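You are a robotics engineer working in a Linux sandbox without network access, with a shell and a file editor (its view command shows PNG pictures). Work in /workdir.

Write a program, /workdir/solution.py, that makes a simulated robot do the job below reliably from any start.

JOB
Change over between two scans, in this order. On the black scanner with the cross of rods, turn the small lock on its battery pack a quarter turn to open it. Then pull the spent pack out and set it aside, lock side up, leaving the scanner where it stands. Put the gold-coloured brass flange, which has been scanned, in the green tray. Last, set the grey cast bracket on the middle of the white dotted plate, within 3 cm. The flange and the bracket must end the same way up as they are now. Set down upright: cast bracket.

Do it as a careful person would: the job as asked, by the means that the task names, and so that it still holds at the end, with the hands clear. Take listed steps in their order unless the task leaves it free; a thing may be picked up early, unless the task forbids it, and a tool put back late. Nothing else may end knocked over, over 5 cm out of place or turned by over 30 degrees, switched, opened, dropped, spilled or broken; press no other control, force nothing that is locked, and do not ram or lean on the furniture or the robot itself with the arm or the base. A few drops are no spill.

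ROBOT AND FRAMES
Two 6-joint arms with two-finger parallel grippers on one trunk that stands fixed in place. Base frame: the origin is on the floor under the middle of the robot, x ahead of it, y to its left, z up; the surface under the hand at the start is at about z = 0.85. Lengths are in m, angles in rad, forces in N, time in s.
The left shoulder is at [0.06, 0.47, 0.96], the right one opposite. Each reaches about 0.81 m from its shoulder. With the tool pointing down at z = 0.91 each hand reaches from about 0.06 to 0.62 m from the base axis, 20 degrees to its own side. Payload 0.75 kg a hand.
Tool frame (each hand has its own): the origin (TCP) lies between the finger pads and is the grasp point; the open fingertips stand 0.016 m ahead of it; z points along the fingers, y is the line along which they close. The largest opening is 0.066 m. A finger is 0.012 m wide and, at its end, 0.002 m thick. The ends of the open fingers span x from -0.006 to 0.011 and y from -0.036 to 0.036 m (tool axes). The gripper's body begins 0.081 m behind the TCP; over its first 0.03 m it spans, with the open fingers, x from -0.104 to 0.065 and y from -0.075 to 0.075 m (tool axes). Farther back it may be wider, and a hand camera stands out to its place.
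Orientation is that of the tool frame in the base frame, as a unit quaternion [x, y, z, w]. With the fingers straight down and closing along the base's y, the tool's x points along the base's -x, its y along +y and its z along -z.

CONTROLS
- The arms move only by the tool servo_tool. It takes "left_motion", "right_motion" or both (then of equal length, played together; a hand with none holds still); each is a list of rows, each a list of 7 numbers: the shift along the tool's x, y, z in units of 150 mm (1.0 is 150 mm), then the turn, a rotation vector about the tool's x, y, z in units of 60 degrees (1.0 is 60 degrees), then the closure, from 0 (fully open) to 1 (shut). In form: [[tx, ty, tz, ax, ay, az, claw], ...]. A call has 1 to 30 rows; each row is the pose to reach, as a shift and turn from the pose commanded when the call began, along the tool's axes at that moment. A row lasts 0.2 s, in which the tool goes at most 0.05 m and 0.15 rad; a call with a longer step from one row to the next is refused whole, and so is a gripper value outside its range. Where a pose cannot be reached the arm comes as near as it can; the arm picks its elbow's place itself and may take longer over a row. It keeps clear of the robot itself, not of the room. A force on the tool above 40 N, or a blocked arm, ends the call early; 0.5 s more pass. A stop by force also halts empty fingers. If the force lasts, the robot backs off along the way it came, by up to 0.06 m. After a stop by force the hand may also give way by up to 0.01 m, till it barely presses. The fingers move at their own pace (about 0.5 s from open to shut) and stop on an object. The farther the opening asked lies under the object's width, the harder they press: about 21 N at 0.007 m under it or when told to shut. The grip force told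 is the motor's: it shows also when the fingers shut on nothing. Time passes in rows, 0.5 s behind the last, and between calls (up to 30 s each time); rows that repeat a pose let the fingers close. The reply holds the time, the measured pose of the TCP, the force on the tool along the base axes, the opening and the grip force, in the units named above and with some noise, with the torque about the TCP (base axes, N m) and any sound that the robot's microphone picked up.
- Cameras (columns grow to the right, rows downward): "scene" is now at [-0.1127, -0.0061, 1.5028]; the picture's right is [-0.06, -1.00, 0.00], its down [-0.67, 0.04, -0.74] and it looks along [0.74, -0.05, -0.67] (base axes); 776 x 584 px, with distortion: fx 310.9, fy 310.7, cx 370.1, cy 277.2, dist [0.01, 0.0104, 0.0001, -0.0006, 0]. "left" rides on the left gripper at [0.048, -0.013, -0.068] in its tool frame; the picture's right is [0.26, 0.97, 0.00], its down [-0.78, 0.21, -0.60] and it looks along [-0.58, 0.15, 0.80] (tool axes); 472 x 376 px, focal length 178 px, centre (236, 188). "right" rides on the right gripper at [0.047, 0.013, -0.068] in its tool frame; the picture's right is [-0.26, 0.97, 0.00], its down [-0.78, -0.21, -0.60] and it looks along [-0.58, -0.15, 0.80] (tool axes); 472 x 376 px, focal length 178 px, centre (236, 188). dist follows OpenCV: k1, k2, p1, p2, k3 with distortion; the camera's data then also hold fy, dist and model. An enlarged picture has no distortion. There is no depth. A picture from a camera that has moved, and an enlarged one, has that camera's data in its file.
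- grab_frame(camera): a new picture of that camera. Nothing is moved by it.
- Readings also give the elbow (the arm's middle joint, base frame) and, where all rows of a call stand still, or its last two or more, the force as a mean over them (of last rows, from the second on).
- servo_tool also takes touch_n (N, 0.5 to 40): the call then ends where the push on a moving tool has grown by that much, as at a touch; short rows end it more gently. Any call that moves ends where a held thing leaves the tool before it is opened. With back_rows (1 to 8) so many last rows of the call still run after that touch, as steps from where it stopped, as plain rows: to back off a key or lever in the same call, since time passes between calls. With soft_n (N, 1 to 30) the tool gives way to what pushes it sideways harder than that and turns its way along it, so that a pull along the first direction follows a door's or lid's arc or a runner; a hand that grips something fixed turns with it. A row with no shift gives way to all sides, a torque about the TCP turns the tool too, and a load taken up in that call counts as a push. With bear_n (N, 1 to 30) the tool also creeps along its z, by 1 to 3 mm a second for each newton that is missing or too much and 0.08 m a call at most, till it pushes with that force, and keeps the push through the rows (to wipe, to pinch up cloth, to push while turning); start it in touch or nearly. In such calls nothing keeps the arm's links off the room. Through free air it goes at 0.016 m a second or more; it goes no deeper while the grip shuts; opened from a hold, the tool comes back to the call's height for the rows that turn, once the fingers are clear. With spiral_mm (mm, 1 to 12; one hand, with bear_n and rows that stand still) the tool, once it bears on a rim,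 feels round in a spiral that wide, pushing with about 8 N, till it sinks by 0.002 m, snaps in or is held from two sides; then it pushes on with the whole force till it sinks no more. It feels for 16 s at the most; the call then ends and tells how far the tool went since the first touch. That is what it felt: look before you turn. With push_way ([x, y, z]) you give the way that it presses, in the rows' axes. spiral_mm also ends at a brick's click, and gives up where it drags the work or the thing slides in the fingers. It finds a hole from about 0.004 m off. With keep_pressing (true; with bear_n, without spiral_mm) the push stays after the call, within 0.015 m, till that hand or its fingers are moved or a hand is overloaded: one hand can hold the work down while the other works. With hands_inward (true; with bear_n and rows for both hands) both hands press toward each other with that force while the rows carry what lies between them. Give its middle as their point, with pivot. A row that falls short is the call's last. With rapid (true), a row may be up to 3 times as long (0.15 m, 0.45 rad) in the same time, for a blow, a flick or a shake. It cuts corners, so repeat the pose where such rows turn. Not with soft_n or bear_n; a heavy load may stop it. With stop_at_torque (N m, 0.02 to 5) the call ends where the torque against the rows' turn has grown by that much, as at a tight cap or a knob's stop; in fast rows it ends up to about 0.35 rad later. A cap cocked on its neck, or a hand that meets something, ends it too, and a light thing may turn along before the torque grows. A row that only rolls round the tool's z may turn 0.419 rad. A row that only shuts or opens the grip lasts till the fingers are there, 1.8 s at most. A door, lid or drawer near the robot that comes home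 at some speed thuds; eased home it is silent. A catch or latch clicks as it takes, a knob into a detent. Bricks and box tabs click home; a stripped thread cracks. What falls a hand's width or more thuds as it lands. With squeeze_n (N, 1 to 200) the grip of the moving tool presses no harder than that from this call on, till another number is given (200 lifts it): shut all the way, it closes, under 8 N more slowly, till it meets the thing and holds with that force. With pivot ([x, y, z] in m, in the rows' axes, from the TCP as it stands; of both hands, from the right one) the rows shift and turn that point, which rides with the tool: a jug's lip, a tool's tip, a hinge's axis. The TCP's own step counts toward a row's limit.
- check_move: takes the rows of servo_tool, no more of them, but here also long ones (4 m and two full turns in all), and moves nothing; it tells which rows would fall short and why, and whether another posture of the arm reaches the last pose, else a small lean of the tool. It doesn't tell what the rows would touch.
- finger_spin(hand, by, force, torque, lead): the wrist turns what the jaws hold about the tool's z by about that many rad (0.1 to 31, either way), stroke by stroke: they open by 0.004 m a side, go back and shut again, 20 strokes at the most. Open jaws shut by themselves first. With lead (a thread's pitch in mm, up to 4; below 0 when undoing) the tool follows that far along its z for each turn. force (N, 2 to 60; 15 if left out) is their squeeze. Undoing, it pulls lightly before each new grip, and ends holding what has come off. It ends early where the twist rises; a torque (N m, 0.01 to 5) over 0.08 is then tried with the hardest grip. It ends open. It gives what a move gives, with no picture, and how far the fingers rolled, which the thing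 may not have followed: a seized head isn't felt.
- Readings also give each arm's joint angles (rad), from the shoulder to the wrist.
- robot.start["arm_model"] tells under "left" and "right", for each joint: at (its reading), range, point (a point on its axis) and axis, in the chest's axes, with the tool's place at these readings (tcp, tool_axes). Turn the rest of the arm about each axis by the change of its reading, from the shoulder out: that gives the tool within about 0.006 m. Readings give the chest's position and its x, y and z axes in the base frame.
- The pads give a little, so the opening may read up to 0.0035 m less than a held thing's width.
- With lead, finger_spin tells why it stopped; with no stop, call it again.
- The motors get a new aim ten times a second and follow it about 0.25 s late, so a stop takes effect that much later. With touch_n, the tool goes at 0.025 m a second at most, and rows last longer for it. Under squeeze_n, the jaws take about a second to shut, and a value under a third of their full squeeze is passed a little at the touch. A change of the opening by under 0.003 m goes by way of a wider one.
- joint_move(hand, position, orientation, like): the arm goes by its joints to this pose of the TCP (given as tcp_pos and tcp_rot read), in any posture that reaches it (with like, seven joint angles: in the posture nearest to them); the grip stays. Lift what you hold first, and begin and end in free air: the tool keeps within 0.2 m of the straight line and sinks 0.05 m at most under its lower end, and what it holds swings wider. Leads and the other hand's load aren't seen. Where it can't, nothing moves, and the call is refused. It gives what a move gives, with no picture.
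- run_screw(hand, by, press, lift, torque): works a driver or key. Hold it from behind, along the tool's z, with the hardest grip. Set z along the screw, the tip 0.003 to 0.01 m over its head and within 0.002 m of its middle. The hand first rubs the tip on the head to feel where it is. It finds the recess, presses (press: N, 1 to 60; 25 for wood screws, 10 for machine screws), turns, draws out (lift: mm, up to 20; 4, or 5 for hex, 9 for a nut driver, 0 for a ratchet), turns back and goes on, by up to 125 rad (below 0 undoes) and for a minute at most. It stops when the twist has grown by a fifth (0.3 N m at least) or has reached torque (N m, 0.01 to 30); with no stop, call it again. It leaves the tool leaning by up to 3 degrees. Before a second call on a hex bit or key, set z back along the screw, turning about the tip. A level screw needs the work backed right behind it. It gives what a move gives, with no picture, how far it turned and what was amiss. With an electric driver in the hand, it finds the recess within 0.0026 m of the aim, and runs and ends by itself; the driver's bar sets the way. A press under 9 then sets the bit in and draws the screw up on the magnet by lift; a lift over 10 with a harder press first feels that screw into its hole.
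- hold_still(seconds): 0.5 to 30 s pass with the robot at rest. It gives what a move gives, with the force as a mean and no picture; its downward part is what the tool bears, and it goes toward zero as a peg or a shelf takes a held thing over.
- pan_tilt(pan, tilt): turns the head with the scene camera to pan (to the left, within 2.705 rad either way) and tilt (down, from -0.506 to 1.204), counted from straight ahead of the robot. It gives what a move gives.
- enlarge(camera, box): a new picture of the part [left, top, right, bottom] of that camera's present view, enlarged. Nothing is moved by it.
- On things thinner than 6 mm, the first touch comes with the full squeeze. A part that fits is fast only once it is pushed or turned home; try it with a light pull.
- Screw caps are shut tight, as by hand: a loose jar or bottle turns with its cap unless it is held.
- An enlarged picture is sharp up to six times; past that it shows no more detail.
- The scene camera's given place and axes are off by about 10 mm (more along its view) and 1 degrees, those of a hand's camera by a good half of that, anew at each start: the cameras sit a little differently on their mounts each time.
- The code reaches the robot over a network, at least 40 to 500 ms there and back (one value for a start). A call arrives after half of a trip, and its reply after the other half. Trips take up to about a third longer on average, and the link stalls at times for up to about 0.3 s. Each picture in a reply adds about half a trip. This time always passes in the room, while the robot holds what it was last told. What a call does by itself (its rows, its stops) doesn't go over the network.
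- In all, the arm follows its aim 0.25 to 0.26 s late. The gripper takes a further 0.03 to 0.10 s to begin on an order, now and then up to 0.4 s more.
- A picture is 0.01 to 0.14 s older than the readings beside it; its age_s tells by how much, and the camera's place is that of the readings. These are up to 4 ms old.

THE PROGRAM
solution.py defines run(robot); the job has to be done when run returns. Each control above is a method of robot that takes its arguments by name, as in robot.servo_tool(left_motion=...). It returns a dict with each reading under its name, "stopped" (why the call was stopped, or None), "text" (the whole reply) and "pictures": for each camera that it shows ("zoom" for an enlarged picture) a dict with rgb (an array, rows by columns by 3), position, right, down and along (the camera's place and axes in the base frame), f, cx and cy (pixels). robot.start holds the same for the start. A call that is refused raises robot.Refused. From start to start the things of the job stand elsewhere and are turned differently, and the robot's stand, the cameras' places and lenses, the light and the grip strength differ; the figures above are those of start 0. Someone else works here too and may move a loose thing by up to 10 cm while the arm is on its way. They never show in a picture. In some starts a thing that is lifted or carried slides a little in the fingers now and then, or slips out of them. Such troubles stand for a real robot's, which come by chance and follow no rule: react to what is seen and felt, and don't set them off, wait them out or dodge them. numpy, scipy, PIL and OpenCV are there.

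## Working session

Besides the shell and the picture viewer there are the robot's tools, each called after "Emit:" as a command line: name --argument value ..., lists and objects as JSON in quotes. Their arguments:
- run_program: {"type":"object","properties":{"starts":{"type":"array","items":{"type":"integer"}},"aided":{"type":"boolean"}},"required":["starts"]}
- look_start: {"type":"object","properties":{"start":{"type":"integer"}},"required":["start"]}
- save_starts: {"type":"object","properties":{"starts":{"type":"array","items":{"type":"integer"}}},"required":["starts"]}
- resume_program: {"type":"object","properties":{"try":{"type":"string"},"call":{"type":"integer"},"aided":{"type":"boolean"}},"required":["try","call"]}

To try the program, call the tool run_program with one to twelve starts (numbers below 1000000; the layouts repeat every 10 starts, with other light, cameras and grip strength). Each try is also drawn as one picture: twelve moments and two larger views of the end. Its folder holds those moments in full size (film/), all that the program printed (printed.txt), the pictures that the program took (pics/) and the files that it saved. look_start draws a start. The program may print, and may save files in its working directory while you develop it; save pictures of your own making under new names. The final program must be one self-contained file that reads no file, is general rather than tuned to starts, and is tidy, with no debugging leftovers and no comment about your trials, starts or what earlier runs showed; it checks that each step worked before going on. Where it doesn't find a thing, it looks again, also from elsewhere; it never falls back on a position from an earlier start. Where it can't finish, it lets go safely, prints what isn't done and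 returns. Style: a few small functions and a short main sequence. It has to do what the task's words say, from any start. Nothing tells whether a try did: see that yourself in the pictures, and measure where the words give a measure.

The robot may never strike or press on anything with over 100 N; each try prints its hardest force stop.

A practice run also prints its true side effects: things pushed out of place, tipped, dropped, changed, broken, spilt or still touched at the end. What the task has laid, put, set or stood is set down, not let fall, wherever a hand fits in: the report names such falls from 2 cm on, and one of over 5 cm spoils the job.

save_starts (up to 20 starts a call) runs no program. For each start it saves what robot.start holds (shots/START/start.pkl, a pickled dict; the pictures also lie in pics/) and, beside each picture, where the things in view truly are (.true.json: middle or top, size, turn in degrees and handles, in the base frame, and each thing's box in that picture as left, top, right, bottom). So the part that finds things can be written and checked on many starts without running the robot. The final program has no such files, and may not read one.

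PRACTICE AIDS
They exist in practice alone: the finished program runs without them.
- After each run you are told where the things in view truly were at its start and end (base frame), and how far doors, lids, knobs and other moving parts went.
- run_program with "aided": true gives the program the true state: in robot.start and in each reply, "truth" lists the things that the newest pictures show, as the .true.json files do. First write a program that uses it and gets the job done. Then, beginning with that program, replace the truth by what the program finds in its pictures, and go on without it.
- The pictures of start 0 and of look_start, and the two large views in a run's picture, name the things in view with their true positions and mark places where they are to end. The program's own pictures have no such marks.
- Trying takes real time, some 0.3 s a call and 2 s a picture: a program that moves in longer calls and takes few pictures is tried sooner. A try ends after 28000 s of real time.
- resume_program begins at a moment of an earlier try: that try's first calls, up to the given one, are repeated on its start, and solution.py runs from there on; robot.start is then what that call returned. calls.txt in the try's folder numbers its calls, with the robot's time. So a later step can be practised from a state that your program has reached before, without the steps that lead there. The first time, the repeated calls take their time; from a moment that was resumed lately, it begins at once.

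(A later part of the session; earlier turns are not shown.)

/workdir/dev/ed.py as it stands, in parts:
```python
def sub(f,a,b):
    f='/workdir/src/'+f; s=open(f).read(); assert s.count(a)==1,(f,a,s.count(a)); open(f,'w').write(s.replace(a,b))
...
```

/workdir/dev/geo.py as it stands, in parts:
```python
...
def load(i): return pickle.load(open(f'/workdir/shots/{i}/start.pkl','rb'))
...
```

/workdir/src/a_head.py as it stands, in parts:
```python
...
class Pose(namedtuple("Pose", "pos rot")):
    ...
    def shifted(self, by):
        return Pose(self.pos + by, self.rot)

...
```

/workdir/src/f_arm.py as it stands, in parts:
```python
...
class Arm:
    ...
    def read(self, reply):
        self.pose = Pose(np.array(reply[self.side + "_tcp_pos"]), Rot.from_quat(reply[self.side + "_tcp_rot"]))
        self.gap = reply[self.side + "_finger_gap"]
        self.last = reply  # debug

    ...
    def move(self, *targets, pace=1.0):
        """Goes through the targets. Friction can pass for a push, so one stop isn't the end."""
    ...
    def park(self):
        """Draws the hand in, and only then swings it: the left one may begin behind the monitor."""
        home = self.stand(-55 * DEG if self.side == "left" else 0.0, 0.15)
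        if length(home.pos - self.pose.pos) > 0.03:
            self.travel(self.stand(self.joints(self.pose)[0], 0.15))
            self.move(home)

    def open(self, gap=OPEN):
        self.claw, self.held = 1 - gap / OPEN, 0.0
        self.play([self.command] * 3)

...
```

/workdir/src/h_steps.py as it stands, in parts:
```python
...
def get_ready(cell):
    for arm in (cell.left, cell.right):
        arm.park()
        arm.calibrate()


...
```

```bash
cd /workdir; cat src/h_steps.py; cat dev/dbg.py dev/mk.sh dev/l.sh dev/ed.py dev/off.py dev/t1.py
```

```text
# ---------------------------------------------------------------- the job

class Cell:
    """The robot, and where it last saw each thing."""

    def __init__(self, robot):
        self.head, self.left, self.right = Head(robot), Arm(robot, "left"), Arm(robot, "right")
        self.places = {}

    def glance(self, thing):
        """Looks round the thing's last place and on the bench under it; gives None if it doesn't show there."""
        last, level = self.places.get(thing), BENCH + thing.level + 5 * MM
        centres = last and [np.r_[last.pos[:2], level]] + ([last.pos] if last.pos[2] > level + 0.04 else [])
        pose = last and self.head.find(thing, centres, 0.14, last)
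        if pose:
            self.places[thing] = pose
        return pose

    def find(self, thing):
        """Where the thing is now: if need be, with the arms out of the way and the head turned."""
        pose = self.glance(thing)
        for pan in (0.1, -0.15, 0.3):
            if not pose:
                self.left.park()
                self.right.park()
                self.head.face(pan)
                pose = self.head.find(thing, np.array([(0.52, 0.25, BENCH), (0.5, -0.22, BENCH)]) + UP * (thing.level + 5 * MM), 0.27)
        if not pose:
            raise Failed(f"the {thing.name} is not to be seen standing on the bench")
        self.places[thing] = pose
        return pose

    def room(self, without=None):
        """What a hand must keep clear of: the things, the bench, and the monitor's side of the scanner."""
        left = self.places[SCANNER].pos[1] + 0.14
        fixed = np.array([[(0.2, 1), (-1, 1), (0, BENCH)], [(0.3, 1), (left, 1), (0, 2)], [(0.2, 0.38), (left - 0.32, 1), (0, BENCH + 0.05)]])
        return [(pose, thing.boxes) for thing, pose in self.places.items() if thing is not without] + [(Pose(np.zeros(3), turn(0)), fixed)]

    def free_spots(self, thing, near):
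        """Goals on the bare bench, the cheaper the nearer to this point."""
        room, radius = self.room(thing), 0.015 + abs(thing.boxes[0, :2]).max()
        outline = ring(UP * 0.003, radius)
        spots = [spot for spot in lattice([0.52, 0.05, BENCH], (0.12, 0.4, 0), 0.02) if clearance(spot + np.vstack([outline, UP * 0.003]), room) > 0.001]
        return [(20 * length((spot - near)[:2]), spot + UP * thing.level, 0.02) for spot in spots]


def approach(cell, thing, plan):
    """Brings a hand close over the thing, following it if it is moved. plan(pose) gives the arm and its pose on the
    thing (in the thing's frame) and may give more. Gives the thing's exact pose and that plan."""
    pose = cell.find(thing)
    for _ in range(5):
        arm, grip, *_ = plan(pose)
        (cell.left if arm is cell.right else cell.right).park()
        arm.travel(arm.backed(pose.times(grip), 0.075))
        seen = cell.glance(thing)
        if seen and length(seen.pos - pose.pos) > 0.025:
            pose = seen
            continue
        pose = arm.locate(thing, seen or pose, 0.055)
        if pose:
            if seen and thing is not PACK:
                cell.head.agree(seen.at(thing.anchor), pose.at(thing.anchor))
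            cell.places[thing] = pose
            chosen = plan(pose)
            if chosen[0] is not arm:
                continue
            arm.travel(arm.backed(pose.times(chosen[1]), 0.065))
            arm.settle(arm.backed(pose.times(chosen[1]), 0.032), within=4 * MM)
            pose = arm.locate(thing, pose, 0.008)
        if pose:
            cell.places[thing] = pose
            return pose, chosen
        arm.park()
        pose = cell.find(thing)
    raise Failed(f"the hand camera doesn't find the {thing.name}")


def lock_angle(arm, scanner):
    """How far the lock's wing is turned from shut."""
    whole = arm.picture()
    close = arm.closer(whole, scanner.pos, 560)
    _, pack = refine(SCANNER.detail, [whole, close], Pose(arm.pose.pos + arm.lean.inv().apply(scanner.pos - arm.pose.pos), arm.lean.inv() * scanner.rot), [4 * MM] * 3 + [3 * DEG] * 3)
    guesses = search(WING_EDGES, close, pack.pos[None], [pack.rot * turn(angle * DEG) for angle in range(-6, 100, 3)], 2)
    match, wing = best_fit(WING_EDGES, [close], guesses, [0.6 * MM] * 3 + [DEG, DEG, 5 * DEG])
    log("  wing", match, wrap(wing.yaw - pack.yaw) / DEG)
    dump("wing", [close], [(WING_EDGES, wing), (SCANNER.detail, pack)])
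    return wrap(wing.yaw - pack.yaw)


def open_lock(cell):
    arm = cell.left

    def plan(scanner):
        option = plan_pinch(arm, scanner, cell.room())
        return arm, scanner.inverse().times(pinch(scanner, *option, 0)), option

    for _ in range(5):
        scanner, (_, _, option) = approach(cell, SCANNER, plan)
        angle = lock_angle(arm, scanner)
        if angle > 82 * DEG:
            return
        poses = [pinch(scanner, *option, a) for a in np.linspace(angle, 93 * DEG, 7)]
        arm.move(arm.backed(poses[0], 0.028))
        arm.open(0.014 + 0.007 * abs(poses[0].rot.apply([0, 1, 0])[2]))
        arm.settle(poses[0].shifted(-0.013 * poses[0].axis), within=1.5 * MM)
        arm.settle(poses[0], within=3 * MM, pace=0.2, tries=1)
        state(arm, "down")
        if 0.001 < arm.shut() < 0.011:
            state(arm, "shut")
            arm.move(*poses[1:], pace=0.5)
        state(arm, "turned")
        arm.open(0.016)
        arm.move(arm.backed(arm.pose, 0.04), pace=0.5)
        arm.open()
        scanner = arm.locate(SCANNER, scanner, 0.012)
        if scanner and lock_angle(arm, scanner) > 82 * DEG:
            cell.places[SCANNER] = scanner
            return
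    raise Failed("the lock doesn't open")


def take(cell, thing, arms, goals):
    """Grips the thing and lifts it a little. Gives the arm, and its pose in the thing's frame."""
    seen_as = thing if thing in cell.places else SCANNER
    pose, (arm, grip, width) = approach(cell, seen_as, lambda pose: plan_grip(arms, thing, pose, goals(), cell.room(thing)))
    cell.places[thing], target = pose, pose.times(grip)
    arm.settle(arm.backed(target, 0.016), within=3 * MM)
    arm.settle(target, within=3 * MM, pace=0.25, tries=2)
    arm.held, before = width, arm.pose
    if arm.shut() > width + 0.006:
        raise Slipped
    state(arm, "gripped")
    gripped = arm.pose
    arm.move(*(arm.within_reach(gripped.shifted(UP * lift)) for lift in (0.01, 0.022)), pace=0.25)
    state(arm, "lifted")
    return arm, pose.inverse().times(Pose(before.pos, gripped.rot))


def carry(cell, arm, thing, grip, goals, onto):
    """Carries the held thing low to just over its goal, following that if it is moved. Gives where it is to stand."""
    for _ in range(3):
        put, way = plan_carry(arm, thing, grip, goals(), cell.room(thing))
        arm.settle(way[0], within=6 * MM, tries=1)
        arm.move(*way[1:], pace=0.6)
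        log("  carried", (arm.pose.pos - way[-1].pos) / MM)
        known = cell.places.get(onto)
        if not onto or not cell.glance(onto) or length((cell.places[onto].pos - known.pos)[:2]) < 0.012:
            break
    arm.settle(put.shifted(UP * 0.012), within=4 * MM, pace=0.3, tries=2)
    return put.times(grip.inverse())


def set_down(arm):
    """Lowers the load till it goes no deeper, eases off, lets go and draws back."""
    start, lead = arm.pose, arm.lead
    for step in [0.02] + [0.011] * 16:
        height = arm.pose.pos[2]
        arm.move(start.shifted(UP * (height - step - start.pos[2])), pace=0.12)
        log("  lowered", (arm.pose.pos - start.pos) / MM, arm.last[arm.side + "_wrist_force"])
        if arm.pose.pos[2] > height - 0.003:
            break
    arm.lead = lead
    arm.move(arm.pose.shifted(-0.004 * UP))
    arm.open()
    state(arm, "opened")
    arm.move(arm.backed(arm.pose, 0.03), arm.backed(arm.pose, 0.06), pace=0.5)


def bring(cell, thing, arms, goals, is_there, onto=None):
    """Takes the thing to one of its goals, again and again till it is seen to stand there."""
    for _ in range(7):
        try:
            arm, grip = take(cell, thing, arms, goals)
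            cell.places[thing] = carry(cell, arm, thing, grip, goals, onto)
            set_down(arm)
        except Slipped:
            log("SLIPPED", thing.name)
            for arm in arms:
                arm.open()
                arm.park()
            continue
        pose = arm.locate(thing, cell.places[thing], 0.02)
        arm.park()
        pose = cell.places[thing] = pose or cell.find(thing)
        if onto:
            cell.find(onto)
        if pose.axis[2] > np.cos(5 * DEG) and is_there(pose):
            return
    raise Failed(f"the {thing.name} doesn't stay where it belongs")


def remove_pack(cell):
    for thing in (TRAY, PLATE, FLANGE, BRACKET):
        cell.find(thing)
    seat = cell.places[SCANNER].pos
    bring(cell, PACK, [cell.left], lambda: [goal for goal in cell.free_spots(PACK, seat) if length((goal[1] - seat)[:2]) > 0.12],
          lambda pose: abs(pose.pos[2] - BENCH - PACK.level) < 0.015)


def stopovers(cell, thing):
    """Goals within reach of both hands, for when the true goal is too far for the one that holds the thing."""
    return [(cost + 12, *rest) for cost, *rest in cell.free_spots(thing, [0.45, 0, BENCH]) if cost < 3]


def move_flange(cell):
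    def goals():
        offsets = lattice(UP * 0.004, (0.045, 0.016, 0), 0.016)
        return [(20 * abs(x) + 60 * abs(y), cell.places[TRAY].at([x, y, z]), 0.055) for x, y, z in offsets] + stopovers(cell, FLANGE)

    cell.find(TRAY)
    bring(cell, FLANGE, [cell.right, cell.left], goals, lambda pose: (abs(cell.places[TRAY].local(pose.pos)) < (0.08, 0.05, 0.025)).all(), TRAY)


def move_bracket(cell):
    def goals():
        return [(0, cell.places[PLATE].at(PLATE.anchor), 0.025)] + stopovers(cell, BRACKET)

    cell.find(PLATE)
    bring(cell, BRACKET, [cell.right], goals, lambda pose: length((pose.pos - cell.places[PLATE].pos)[:2]) < 0.018, PLATE)


def get_ready(cell):
    for arm in (cell.left, cell.right):
        arm.park()
        arm.calibrate()


def clear_hands(cell, troubles):
    """Sets down what a hand still holds, and draws both hands back."""
    for arm in (cell.left, cell.right):
        with contextlib.suppress(Slipped, *troubles):
            if arm.held:
                set_down(arm)
        with contextlib.suppress(*troubles):
            arm.open()
            arm.park()


def run(robot):
    cell, troubles = Cell(robot), (Failed, robot.Refused)
    steps = [(get_ready, "getting ready"), (open_lock, "opening the lock"), (remove_pack, "setting the pack aside"),
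             (move_flange, "putting the flange in the tray"), (move_bracket, "setting the bracket on the plate")]
    try:
        while steps:
            log("=====", steps[0][1], cell.left.last["t"], cell.right.last["t"])
            steps[0][0](cell)
            steps.pop(0)
        print("The change-over is done.")
    except troubles as trouble:
        print(f"Stopped, as {trouble}. Not done: {', '.join(name for _, name in steps)}.")
        clear_hands(cell, troubles)

import pickle, builtins
np.set_printoptions(precision=1, suppress=True, linewidth=200)
_log=[]
def _r(x):
    if isinstance(x,(float,np.floating)): return round(float(x),2)
    if isinstance(x,(list,tuple)): return [_r(y) for y in x]
    return x
def log(*a):
    with open('log.txt','a') as f: builtins.print(*[_r(x) for x in a],file=f)
def finish(): pass
def state(a, tag=''):
    L=a.last; s=a.side
    log('  ',tag,'t',L['t'],'pos',a.pose.pos/MM,'F',L[s+'_wrist_force'],'gap',a.gap*1000,L[s+'_gripper_force'])
_n=[0]
def dump(tag, views, items, k=1.0):
    ims=[]
    for view in views:
        a=(255*(view.rgb[:,:,::-1]/255.)**0.7).astype(np.uint8).copy()
        for (sh,pose),col in zip(items,itertools.cycle([(0,0,255),(0,255,0),(255,0,255),(255,255,0),(0,255,255)])):
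            if pose is None: continue
            for u in view.outline(sh,pose)[1]:
                if abs(u).max()<1e4: cv2.circle(a,(int(u[0]*16),int(u[1]*16)),10,col,-1,cv2.LINE_AA,4)
        ims.append(a)
    H=max(a.shape[0] for a in ims)
    _n[0]+=1; log('    -> d%02d'%_n[0])
    cv2.imwrite('d%02d_%s.jpg'%(_n[0],tag.replace(' ','_')), np.hstack([cv2.copyMakeBorder(a,0,H-a.shape[0],0,0,0) for a in ims]))
#!/bin/bash
# usage: mk.sh test.py  -> solution.py from src + debug + test
cd /workdir; cat src/a_head.py dev/dbg.py src/[b-y]_*.py "$@" > solution.py; python3 -m py_compile solution.py && rm -rf __pycache__
#!/bin/bash
# short log of a run
grep -v -- '    ->' /workdir/runs/$1*/log.txt | grep -v '^  settle' | cut -c1-170; cat /workdir/runs/$1*/printed.txt
def sub(f,a,b):
    f='/workdir/src/'+f; s=open(f).read(); assert s.count(a)==1,(f,a,s.count(a)); open(f,'w').write(s.replace(a,b))
def between(f,a,b,new):
    f='/workdir/src/'+f; s=open(f).read(); i=s.index(a); j=s.index(b,i) if b else len(s); open(f,'w').write(s[:i]+new+s[j:])
# offline planning harness
import glob, pickle, time
src = open('src/a_head.py').read() + "\ndef _r(x): return round(float(x),1) if isinstance(x,(float,np.floating)) else [_r(y) for y in x] if isinstance(x,(list,tuple)) else x\ndef log(*a): print(*map(_r,a))\ndef dump(*a): pass\ndef state(*a): pass\ndef finish(): pass\nnp.set_printoptions(precision=1, suppress=True, linewidth=200)\n" + ''.join(open(f).read() for f in sorted(glob.glob('src/[b-y]_*.py')))
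exec(src)
class R: start = pickle.load(open('shots/0/start.pkl','rb'))
LAY = {
0: ((.692,.276,-94),(.54,-.09),(.395,.114,167),(.376,-.219,174)),
1: ((.604,.372,-6),(.54,-.09),(.383,.128,9),(.33,-.141,-63)),
2: ((.614,.343,78),(.54,-.19),(.418,.056,5),(.365,-.224,61)),
3: ((.586,.345,49),(.54,-.09),(.503,.097,-177),(.374,-.142,-66)),
4: ((.589,.229,33),(.54,-.19),(.366,-.058,-97),(.356,-.239,-91)),
5: ((.617,.201,102),(.54,-.19),(.375,.005,-107),(.333,-.206,116)),
6: ((.669,.354,90),(.59,-.14),(.622,.075,143),(.448,-.246,148)),
7: ((.712,.226,95),(.54,-.29),(.525,-.045,-34),(.339,-.253,84)),
8: ((.576,.33,43),(.54,-.19),(.564,.017,-116),(.33,-.32,12)),
9: ((.622,.292,79),(.54,-.09),(.414,.144,41),(.425,-.195,-2))}
def mkcell(n):
    s,p,t,b = LAY[n]
    c = Cell(R)
    c.places = {SCANNER: Pose(np.array([s[0],s[1],BENCH+.137]),turn(s[2]*DEG)), PLATE: Pose(np.array([*p,BENCH]),turn(0)), FLANGE: Pose(np.array([*p,BENCH+.016]),turn(0)),
      TRAY: Pose(np.array([*t[:2],BENCH]),turn(t[2]*DEG)), BRACKET: Pose(np.array([*b[:2],BENCH]),turn(b[2]*DEG))}
    return c
def topview(c, pts=(), hands=()):
    S=520; im=np.full((int(.62*S),int(1.15*S),3),255,np.uint8)
    P=lambda p:(int((0.62-p[1])*S),int((0.85-p[0])*S))
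    for pose,boxes in c.room():
        for b in boxes:
            if b[2][1]==BENCH: continue
            q=[P(pose.at([x,y,0])) for x,y in ((b[0][0],b[1][0]),(b[0][1],b[1][0]),(b[0][1],b[1][1]),(b[0][0],b[1][1]))]
            cv2.polylines(im,[np.array(q)],True,(0,0,0),1)
    for p,col in pts: cv2.circle(im,P(p),2,col,-1)
    for h in hands:
        for p in h.at(HAND_POINTS): cv2.circle(im,P(p),0,(255,0,0),-1)
        cv2.circle(im,P(h.pos),4,(255,0,255),-1)
    cv2.rectangle(im,(0,0),im.shape[1::-1],(0,0,0))
    return im
def sheet(ims,cols=3):
    while len(ims)%cols: ims.append(np.zeros_like(ims[0]))
    cv2.imwrite('pics/m.png',np.vstack([np.hstack(ims[i:i+cols]) for i in range(0,len(ims),cols)]))
exec(open('dev/off.py').read())
ims=[]
class Rob:
    start=R.start
for n in range(10):
    print('---',n)
    c=mkcell(n); seat=c.places[SCANNER].pos; hands=[]
    t=time.time()
    plan_pinch(c.left,c.places[SCANNER],c.room())
    g=[x for x in c.free_spots(PACK, seat) if length((x[1]-seat)[:2])>0.12]
    def sim(thing,arms,pose,g):
        arm,grip,w=plan_grip(arms,thing,pose,g,c.room(thing)); room=c.room(thing)
        arm.pose=arm.within_reach(pose.times(grip).shifted(UP*0.018))
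        put,way=plan_carry(arm,thing,grip,g,room); k=0; cost=0
        c.places[thing]=put.times(grip.inverse()); hands.append(put)
        print('    put',k,round(cost,1),c.places[thing].pos/MM,'clear %.0f'%(clearance(put.at(HAND_POINTS),room)/MM),'d %.0f'%(max(length(arm.wrist(p)) for p in way)/MM),'rise %.0f'%((way[0].pos[2]-put.pos[2])/MM), 't %.1f'%(time.time()-t))
    sim(PACK,[c.left],c.places[SCANNER],g)
    for _ in range(2):
        g=[(20 * abs(x) + 60 * abs(y), c.places[TRAY].at([x, y, z]), 0.055) for x, y, z in lattice(UP * 0.004, (0.045, 0.016, 0), 0.016)] + stopovers(c, FLANGE)
        sim(FLANGE,[c.right,c.left],c.places[FLANGE],g)
        if (abs(c.places[TRAY].local(c.places[FLANGE].pos)) < (0.08, 0.05, 0.025)).all(): break
    sim(BRACKET,[c.right],c.places[BRACKET],[(0, c.places[PLATE].at(PLATE.anchor), 0.025)] + stopovers(c, BRACKET))
    ims.append(topview(c,[],hands))
sheet(ims)
```

```bash
cd /workdir; ls runs | tail -30; ls runs/*018* runs/*019* 2>/dev/null | head -50; cat dev/test_look.py; ls shots shots/5 shots/5/pics
```

```text
007_start28
007_start29
008_start4
008_start9
009_start31
009_start36
009_start39
010_start3
011_start14
011_start25
011_start3
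012_start25
012_start3
013_start3
013_start7
014_start3
015_start3
016_start40
016_start41
016_start46
017_start51
017_start52
017_start53
017_start54
017_start55
017_start56
017_start57
017_start58
017_start59
018_start55
runs/018_start55:
calls.txt
film
film.png
log.txt
pics
printed.txt
solution.py

def run(robot):
    a=Arm(robot,'left'); log(robot.start['left_tcp_pos'],robot.start['left_joint angles'],robot.start['left_elbow'], a.joints(a.pose))
    for pan,tilt in ((1.1,0.3),(1.1,-0.1)):
        robot.pan_tilt(pan=pan,tilt=tilt); robot.hold_still(seconds=0.5); robot.grab_frame(camera='scene')
    q=a.joints(a.pose); T=a.joints(a.stand(q[0],0.15))
    for k in range(8):
        stop=a.drive([(T-q)/12],0.5)
        log(k,stop and stop[:80],a.pose.pos/MM,a.last['left_wrist_force'],a.last['left_ft_torque'],a.joints(a.pose).round(2).tolist(),a.last['left_elbow'])
        if stop: break
    robot.pan_tilt(pan=1.1,tilt=0.3); robot.hold_still(seconds=0.5); robot.grab_frame(camera='scene'); robot.grab_frame(camera='left')
shots:
0
1
10
11
12
13
14
15
16
18
19
2
3
4
5
6
7
8
9

shots/5:
pics
start.pkl

shots/5/pics:
000_left.json
000_left.png
000_left.true.json
000_right.json
000_right.png
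000_right.true.json
000_scene.json
000_scene.png
000_scene.true.json
```

```bash
cd /workdir; cat runs/018_start55/log.txt; ls runs/018_start55/pics runs/018_start55/film; python3 - <<'E'
import pickle
for n in [0,1,2,3,4,5,6,7,8,9,10,11,12,13,14,15,16,18,19]:
    s=pickle.load(open(f'shots/{n}/start.pkl','rb'))
    print(n,s['left_tcp_pos'],s['left_tcp_rot'],s['left_joint angles'],s['right_tcp_pos'],s['right_joint angles'])
E
```

```text
[0.4, 0.79, 1.13] [-0.77, 0.56, 0.0, 0.49, -0.0, 2.11, -0.76] [0.21, 0.62, 1.18] [ 0.8 -0.8  0.3  0.   2.1  0.8]
0 None [ 383.   781.3 1143.2] [21.4, 20.4, 17.9] [-0.26, 0.26, -0.02] [0.77, -0.91, 0.42, 0.0, 2.08, 0.7] [0.19, 0.6, 1.2]
1 None [ 365.2  766.8 1156.8] [18.8, 19.6, 17.2] [-0.3, 0.24, -0.01] [0.77, -1.01, 0.53, 0.0, 2.06, 0.64] [0.18, 0.58, 1.22]
STOP stopped in row 3 (left hand): the force on the tool passed its limit at 40 N (the readings [-16.2, -14.4, -17.2] 65.9 [ 351.   761.7 1162.4] 0.62
2 stopped in row 3 (left hand): the force on the tool passed its limit at 40 N (th [ 351.   761.7 1162.4] [-16.2, -14.4, -17.2] [0.27, -0.18, 0.1] [0.78, -1.08, 0.62, 0.01, 2.04, 0.56] [0.16, 0.57, 1.23]
runs/018_start55/film:
00_0s.png
01_0s.png
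02_3s.png
03_3s.png
04_5s.png
05_5s.png
06_11s.png
07_11s.png
08_12s.png
09_12s.png
10_12s.png
11_12s.png

runs/018_start55/pics:
000_left.json
000_left.png
000_right.json
000_right.png
000_scene.json
000_scene.png
003_scene.json
003_scene.png
006_scene.json
006_scene.png
013_scene.json
013_scene.png
014_left.json
014_left.png
0 [0.2273, 0.6762, 1.1346] [0.0, 1.0, 0.001, 0.002] [-0.89, -0.283, 0.0, 1.62, 0.002, 1.803, -0.892] [0.3003, -0.4698, 1.1585] [0.0, -0.335, 0.0, 1.583, 0.0, 1.901, 0.0]
1 [0.209, 0.6886, 1.1363] [0.003, 1.0, -0.002, 0.0] [-0.974, -0.283, 0.0, 1.613, 0.0, 1.813, -0.979] [0.2855, -0.0535, 1.1337] [1.075, 0.654, 0.0, 0.307, 0.0, 2.19, 1.073]
2 [0.2914, 0.7474, 1.1314] [-0.002, 1.0, -0.004, -0.003] [-0.876, 0.044, 0.0, 1.278, 0.002, 1.831, -0.873] [0.2811, -0.0725, 1.1347] [1.063, 0.471, 0.0, 0.635, 0.0, 2.047, 1.061]
3 [0.2158, 0.685, 1.1348] [-0.001, 1.0, 0.002, 0.0] [-0.942, -0.283, 0.0, 1.62, -0.003, 1.803, -0.942] [0.2839, -0.061, 1.1344] [1.07, 0.562, 0.0, 0.478, 0.0, 2.115, 1.068]
4 [0.1971, 0.6972, 1.1334] [0.0, 1.0, 0.003, 0.0] [-1.026, -0.286, 0.0, 1.627, -0.003, 1.796, -1.028] [0.2745, -0.0936, 1.135] [1.052, 0.347, 0.0, 0.84, 0.0, 1.969, 1.051]
5 [0.3964, 0.7941, 1.1325] [-0.004, 1.0, -0.004, -0.005] [-0.766, 0.559, 0.0, 0.49, -0.003, 2.107, -0.761] [0.2722, -0.0998, 1.1347] [1.051, 0.314, 0.0, 0.892, 0.002, 1.95, 1.049]
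6 [0.2298, 0.6784, 1.1281] [0.0, 1.0, -0.011, -0.009] [-0.888, -0.258, 0.0, 1.618, 0.002, 1.81, -0.888] [0.2769, -0.0885, 1.1352] [1.054, 0.375, 0.0, 0.794, 0.0, 1.986, 1.054]
7 [0.2649, 0.6465, 1.1275] [-0.003, 1.0, -0.006, -0.009] [-0.709, -0.258, 0.0, 1.621, -0.002, 1.799, -0.705] [0.2621, -0.1247, 1.1641] [1.04, 0.246, 0.0, 0.887, 0.002, 2.021, 1.04]
8 [0.3071, 0.7338, 1.1324] [-0.002, 1.0, -0.003, -0.002] [-0.819, 0.044, 0.0, 1.274, 0.002, 1.833, -0.815] [0.2672, -0.1119, 1.1357] [1.045, 0.255, 0.0, 0.976, 0.002, 1.923, 1.045]
9 [0.2235, 0.6796, 1.1369] [0.003, 1.0, 0.002, 0.002] [-0.909, -0.283, 0.0, 1.611, 0.0, 1.808, -0.915] [0.2757, -0.092, 1.1351] [1.052, 0.354, 0.0, 0.826, 0.0, 1.972, 1.052]
10 [0.2269, 0.6768, 1.1346] [0.0, 1.0, 0.002, 0.0] [-0.89, -0.284, 0.0, 1.62, -0.003, 1.803, -0.89] [0.272, -0.1004, 1.1356] [1.049, 0.311, 0.0, 0.894, 0.002, 1.95, 1.047]
11 [0.2086, 0.6887, 1.134] [-0.001, 1.0, -0.003, -0.002] [-0.974, -0.283, 0.0, 1.621, 0.0, 1.81, -0.974] [0.3005, -0.4703, 1.1581] [-0.002, -0.335, 0.0, 1.583, 0.0, 1.902, 0.0]
12 [0.2917, 0.7468, 1.1348] [-0.001, 1.0, -0.001, -0.002] [-0.873, 0.042, 0.0, 1.267, -0.002, 1.836, -0.871] [0.2811, -0.0724, 1.1346] [1.063, 0.471, 0.0, 0.635, 0.002, 2.047, 1.061]
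13 [0.2161, 0.6852, 1.1634] [-0.001, 1.0, 0.002, 0.0] [-0.942, -0.257, 0.0, 1.494, -0.003, 1.901, -0.942] [0.2789, -0.0794, 1.1346] [1.059, 0.424, 0.0, 0.716, 0.0, 2.014, 1.058]
14 [0.1975, 0.6972, 1.1339] [0.0, 1.0, 0.003, 0.001] [-1.026, -0.286, 0.0, 1.625, -0.002, 1.798, -1.028] [0.2741, -0.0954, 1.1349] [1.052, 0.337, 0.0, 0.853, 0.0, 1.963, 1.051]
15 [0.3965, 0.794, 1.1346] [-0.003, 1.0, -0.004, -0.005] [-0.766, 0.571, 0.0, 0.459, -0.003, 2.124, -0.761] [0.2745, -0.0936, 1.135] [1.052, 0.346, 0.0, 0.841, 0.0, 1.967, 1.047]
16 [0.2277, 0.6774, 1.132] [-0.001, 1.0, -0.005, -0.005] [-0.888, -0.271, 0.0, 1.618, -0.002, 1.81, -0.888] [0.2779, -0.0855, 1.1353] [1.056, 0.391, 0.0, 0.766, 0.0, 1.997, 1.054]
18 [0.3107, 0.7372, 1.1272] [-0.002, 1.0, -0.009, -0.007] [-0.819, 0.068, 0.0, 1.264, 0.0, 1.834, -0.815] [0.2795, -0.0775, 1.1349] [1.061, 0.436, 0.0, 0.695, 0.002, 2.025, 1.059]
19 [0.2229, 0.6798, 1.1364] [-0.001, 1.0, 0.003, 0.001] [-0.909, -0.283, 0.0, 1.614, -0.003, 1.806, -0.909] [0.2741, -0.0954, 1.1352] [1.052, 0.335, 0.0, 0.855, 0.0, 1.962, 1.051]
```

View /workdir/runs/018_start55/film.png

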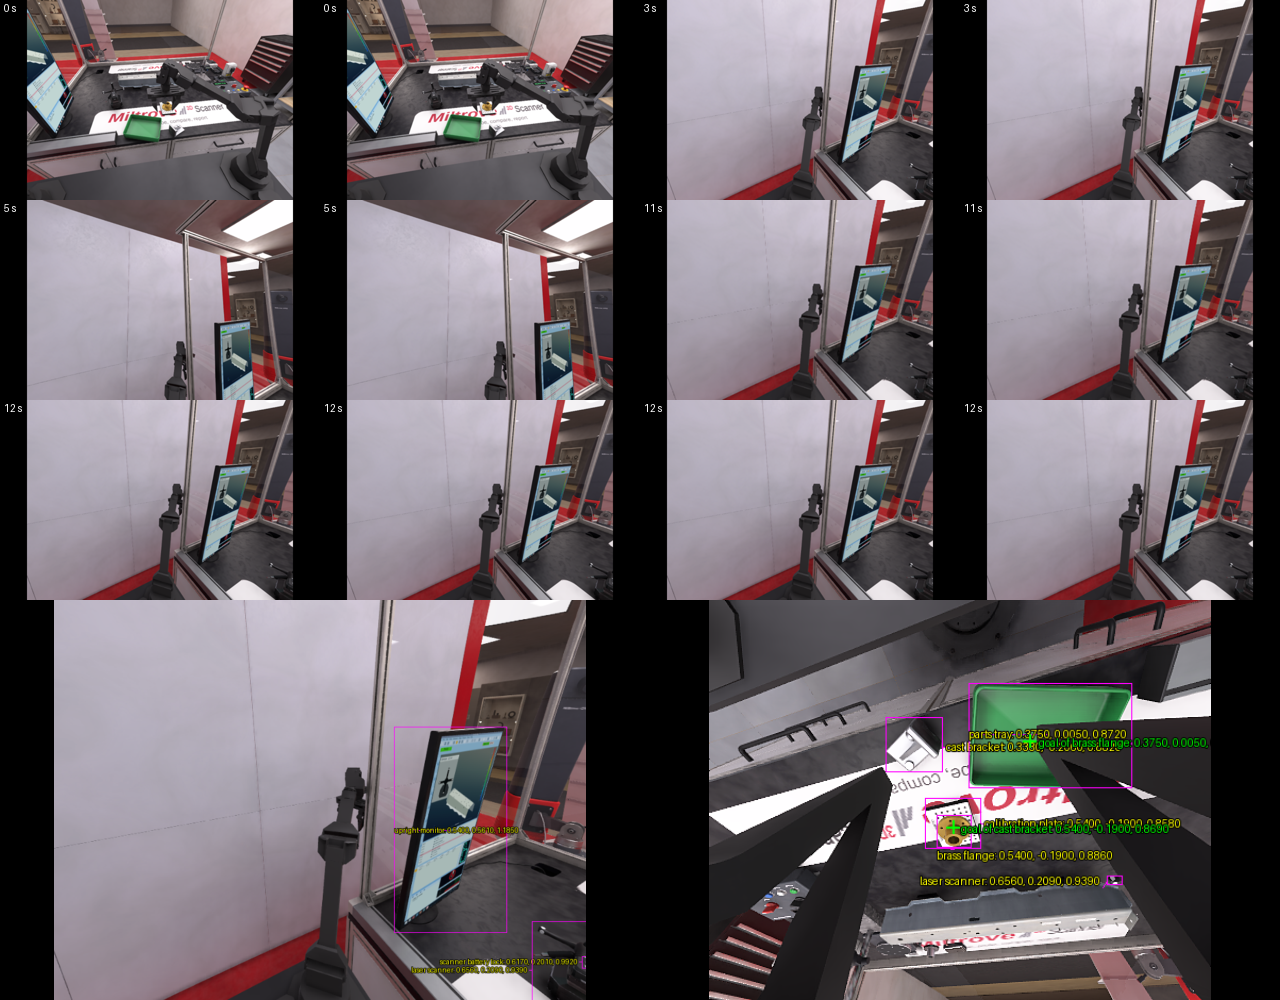

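```bash
cd /workdir; python3 - <<'E'
exec(open('dev/ed.py').read())
sub('h_steps.py','''def get_ready(cell):
    for arm in (cell.left, cell.right):
''','''def get_ready(cell):
    hand = cell.left.pose  # it may begin beside the cell's corner post, so it first goes straight back
    cell.left.move(hand.shifted([min(0, 0.16 - hand.pos[0]), 0, 0]), pace=0.6)
    for arm in (cell.left, cell.right):
''')
sub('f_arm.py','''"""Draws the hand in, and only then swings it: the left one may begin behind the monitor."""''','''"""Draws the hand in, and only then swings it."""''')
E
dev/mk.sh
```

```text
(no output)
```

Emit:
run_program --starts '[55]'

```text
start 55: the program ran to its end; ended at 344 s after 175 calls; force stops 0; side effects: none; picture: runs/019_start55/film.png
truly, at the start (base frame, m): scanner battery lock middle [0.617, 0.201, 0.992], turned to 0.0 degrees (shut 0.0, open 90.0); laser scanner middle [0.656, 0.209, 0.939], turned 102.0 degrees; brass flange middle [0.54, -0.19, 0.886], turned 0.0 degrees; pass tray top [0.375, 0.005, 0.854], turned -107.0 degrees; cast bracket middle [0.333, -0.206, 0.882], turned 116.0 degrees; calibration plate middle [0.54, -0.19, 0.858], turned 0.0 degrees; upright monitor middle [0.54, 0.561, 1.185], turned 0.0 degrees; parts tray middle [0.375, 0.005, 0.872], turned -107.0 degrees
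truly, at the end (base frame, m): scanner battery lock middle [0.507, 0.152, 0.885], turned to 90.0 degrees (shut 0.0, open 90.0); laser scanner middle [0.652, 0.204, 0.939], turned 102.0 degrees; brass flange middle [0.37, -0.026, 0.874], turned 78.0 degrees; pass tray top [0.375, 0.005, 0.854], turned -107.0 degrees; cast bracket middle [0.545, -0.187, 0.898], turned 29.0 degrees; calibration plate middle [0.54, -0.19, 0.858], turned 0.0 degrees; upright monitor middle [0.54, 0.561, 1.185], turned 0.0 degrees
truly, parts that move: scanner battery lock turns from 0 (shut) to 90 (open) degrees: 0 at the start, 0 to 90 on the way, 90 at the end; clear button slides from 0 (shut) to 3 (open) mm: -0 at the start, -0 to -0 on the way, -0 at the end; scan button slides from 0 (shut) to 3 (open) mm: -0 at the start, -0 to -0 on the way, -0 at the end
The change-over is done.
```

```bash
cd /workdir; dev/l.sh 019_start55
```

```text
===== getting ready 0.0 0.0
fingers left 0.69
mount left [-1.1  1.5 15.2] [-0.6  0.5 -0.4]
fingers right 0.73
mount right [-0.6  4.4 13.7] [-0.   0.4  0.6]
===== opening the lock 22.9 37.9
  head scanner 0.86 [608.2 181.8 981.2] 101.77
plan pinch 2.41 [28.0, -17.73, 1] [39.16, 43.92, 41.31]
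  head scanner 0.74 [608.6 181.9 980.9] 101.75
  hand scanner 0.69 [618.8 200.7 987. ] 102.84 lean [-2.   0.8  0. ] off [10.2 18.8  6.1]
  head mount [ 0.7 -0.9  0. ]
plan pinch 2.53 [30.0, -16.01, 1] [37.39, 44.29, 40.29]
  hand scanner 0.64 [617.5 198.7 987.7] 102.52 lean [-2.2  0.6  0. ] off [-0.9 -1.   0.4]
  wing 0.49 0.5
   down t 88.8 pos [ 611.1  197.5 1009.3] F [5.7, -3.0, 6.9] gap 16.6 0.1
   shut t 90.2 pos [ 610.5  195.9 1008.5] F [10.6, -7.9, 12.3] gap 5.1 25.1
   turned t 98.3 pos [ 611.2  195.5 1011.1] F [1.3, -2.3, 7.3] gap 3.8 25.1
  hand scanner 0.71 [617.5 194.  985.6] 103.22 lean [-1.9  1.2  0. ] off [ 0.1 -4.5 -1.9]
  wing 0.64 89.88
===== setting the pack aside 103.0 46.3
  head tray 0.63 [374.   -1.8 853.6] 73.86
  head plate 0.56 [ 539.4 -194.2  853.2] 0.59
  head plate 0.47 [ 539.  -194.1  853.6] -179.39
  head plate 0.36 [ 548.8 -184.1  843.9] 1.15
  head flange 0.7 [ 538.5 -194.2  870.2] 0.57
  head bracket 0.69 [ 339.5 -215.9  842.8] 116.89
  head scanner 0.85 [611.2 191.1 990.9] 102.69
plan grip battery pack 4.98 ['left', 30.0, 12.69, 36.0, 27.15, 570.7]
  head scanner 0.62 [610.7 191.  991.3] 102.69
  hand scanner 0.69 [618.7 194.7 990.4] 103.33 lean [-1.7  2.1  0. ] off [ 6.9  1.8 -1.4]
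  head mount [ 0.8 -0.9  0. ]
plan grip battery pack 5.16 ['left', 33.0, 13.3, 36.0, 25.98, 566.2]
  hand scanner 0.62 [617.7 192.5 989.6] 102.93 lean [-1.8  2.1  0. ] off [ 0.1 -1.3 -0.2]
   gripped t 179.5 pos [603.1 188.8 983.4] F [4.3, -4.9, 6.1] gap 35.2 25.4
   lifted t 181.2 pos [ 601.6  189.3 1001.7] F [-14.8, 10.0, -8.1] gap 35.2 25.1
carry battery pack 2.99 [500. 150. 880.] rise 137.64 clear 22.86
  carried [ 2.1 -0.2 -1.7]
  lowered [  2.1  -1.2 -13.1] [0.3, -0.9, 10.7]
  lowered [  3.2  -2.4 -15.5] [1.3, 0.1, 15.1]
   opened t 202.7 pos [495.  157.3 870.3] F [0.0, -1.1, 0.2] gap 65.9 0.0
  hand battery pack 0.73 [503.6 148.2 875.8] 34.83 lean [-2.6  0.9  0. ] off [ 2.1 -3.1 -4.2]
===== putting the flange in the tray 211.2 46.3
  head tray 0.63 [375.   -1.3 854.5] 73.87
  head flange 0.7 [ 539.1 -193.4  871.8] 0.62
plan grip flange 0.76 ['right', 6.0, 20.62, 40.0, 51.36, 552.96]
  head flange 0.71 [ 539.  -193.4  871.9] 0.63
  hand flange 0.65 [ 541.5 -190.2  866.3] 1.01 lean [ 0.8  0.7 -0. ] off [ 2.5  3.2 -5.6]
  head mount [ 0.6 -1.3  0.1]
plan grip flange 0.77 ['right', 9.0, 21.0, 40.0, 44.84, 543.92]
  hand flange 0.71 [ 540.5 -189.7  866.3] 1.24 lean [ 0.9  0.6 -0. ] off [-0.4 -0.1  0.3]
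   gripped t 239.9 pos [ 541.1 -188.2  901.3] F [-8.4, -4.1, 3.3] gap 39.0 24.4
   lifted t 241.7 pos [ 539.2 -190.3  913.1] F [-12.3, -7.2, -11.3] gap 39.0 25.3
carry flange 1.86 [366.7 -30.1 858.5] rise 60.0 clear 29.85
  carried [ 1.6 -1.4 14.2]
  head tray 0.56 [377.9   2.4 844.2] 74.06
  lowered [ -0.5   0.1 -19.4] [3.3, 3.2, 1.7]
  lowered [  1.3   3.4 -20.2] [-4.9, -5.8, 7.8]
   opened t 263.9 pos [369.  -21.7 888.3] F [5.6, 6.3, 5.2] gap 65.6 0.1
  hand flange 0.69 [370.7 -24.8 854.2] 79.1 lean [ 0.6  1.  -0. ] off [ 3.1  6.6 -4.4]
  head tray 0.59 [378.4   2.5 844.3] 74.05
===== setting the bracket on the plate 211.2 285.6
  head plate 0.35 [ 542.6 -192.1  847.1] 1.02
  head plate 0.75 [ 538.6 -187.7  851. ] 0.84
  head bracket 0.45 [ 349.9 -217.7  826.8] 118.77
  head bracket 0.69 [ 339.  -210.3  840.8] 117.14
plan grip bracket 0.72 ['right', 18.0, 117.14, 8.0, 38.14, 385.95]
  head bracket 0.64 [ 340.4 -211.2  838.6] 117.19
  hand bracket 0.73 [ 333.5 -204.5  848.1] 117.39 lean [-2.7 -0.8  0. ] off [-9.   8.   9.4]
  head mount [ 0.7 -1.2  0.1]
plan grip bracket 0.72 ['right', 18.0, 117.37, 8.0, 45.33, 385.48]
  hand bracket 0.66 [ 333.4 -204.7  849.8] 117.23 lean [-0.5  0.3  0. ] off [-0.6  1.6  2.1]
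   gripped t 303.4 pos [ 326.2 -193.8  885.3] F [-1.2, -1.3, 4.4] gap 7.7 24.8
   lifted t 305.2 pos [ 323.3 -196.3  899.8] F [-1.4, -0.6, -13.1] gap 7.7 24.8
carry bracket 0.72 [ 538.6 -187.7  867. ] rise 20.0 clear 47.85
  carried [-1.6 -0.1  0.7]
  head plate 0.53 [ 538.6 -189.   852.2] 0.77
  lowered [  1.6   1.  -16. ] [5.6, 2.8, 7.5]
  lowered [  2.5   1.7 -16.9] [6.2, 4.4, 14.8]
   opened t 322.0 pos [ 555.7 -179.2  902. ] F [0.7, -0.2, 0.2] gap 65.9 0.0
  hand bracket 0.67 [ 548.3 -185.2  865. ] 30.43 lean [-0.9  4.   0. ] off [ 9.3  1.8 -2. ]
  head plate 0.53 [ 539.3 -189.1  851.7] 0.77
The change-over is done.
```

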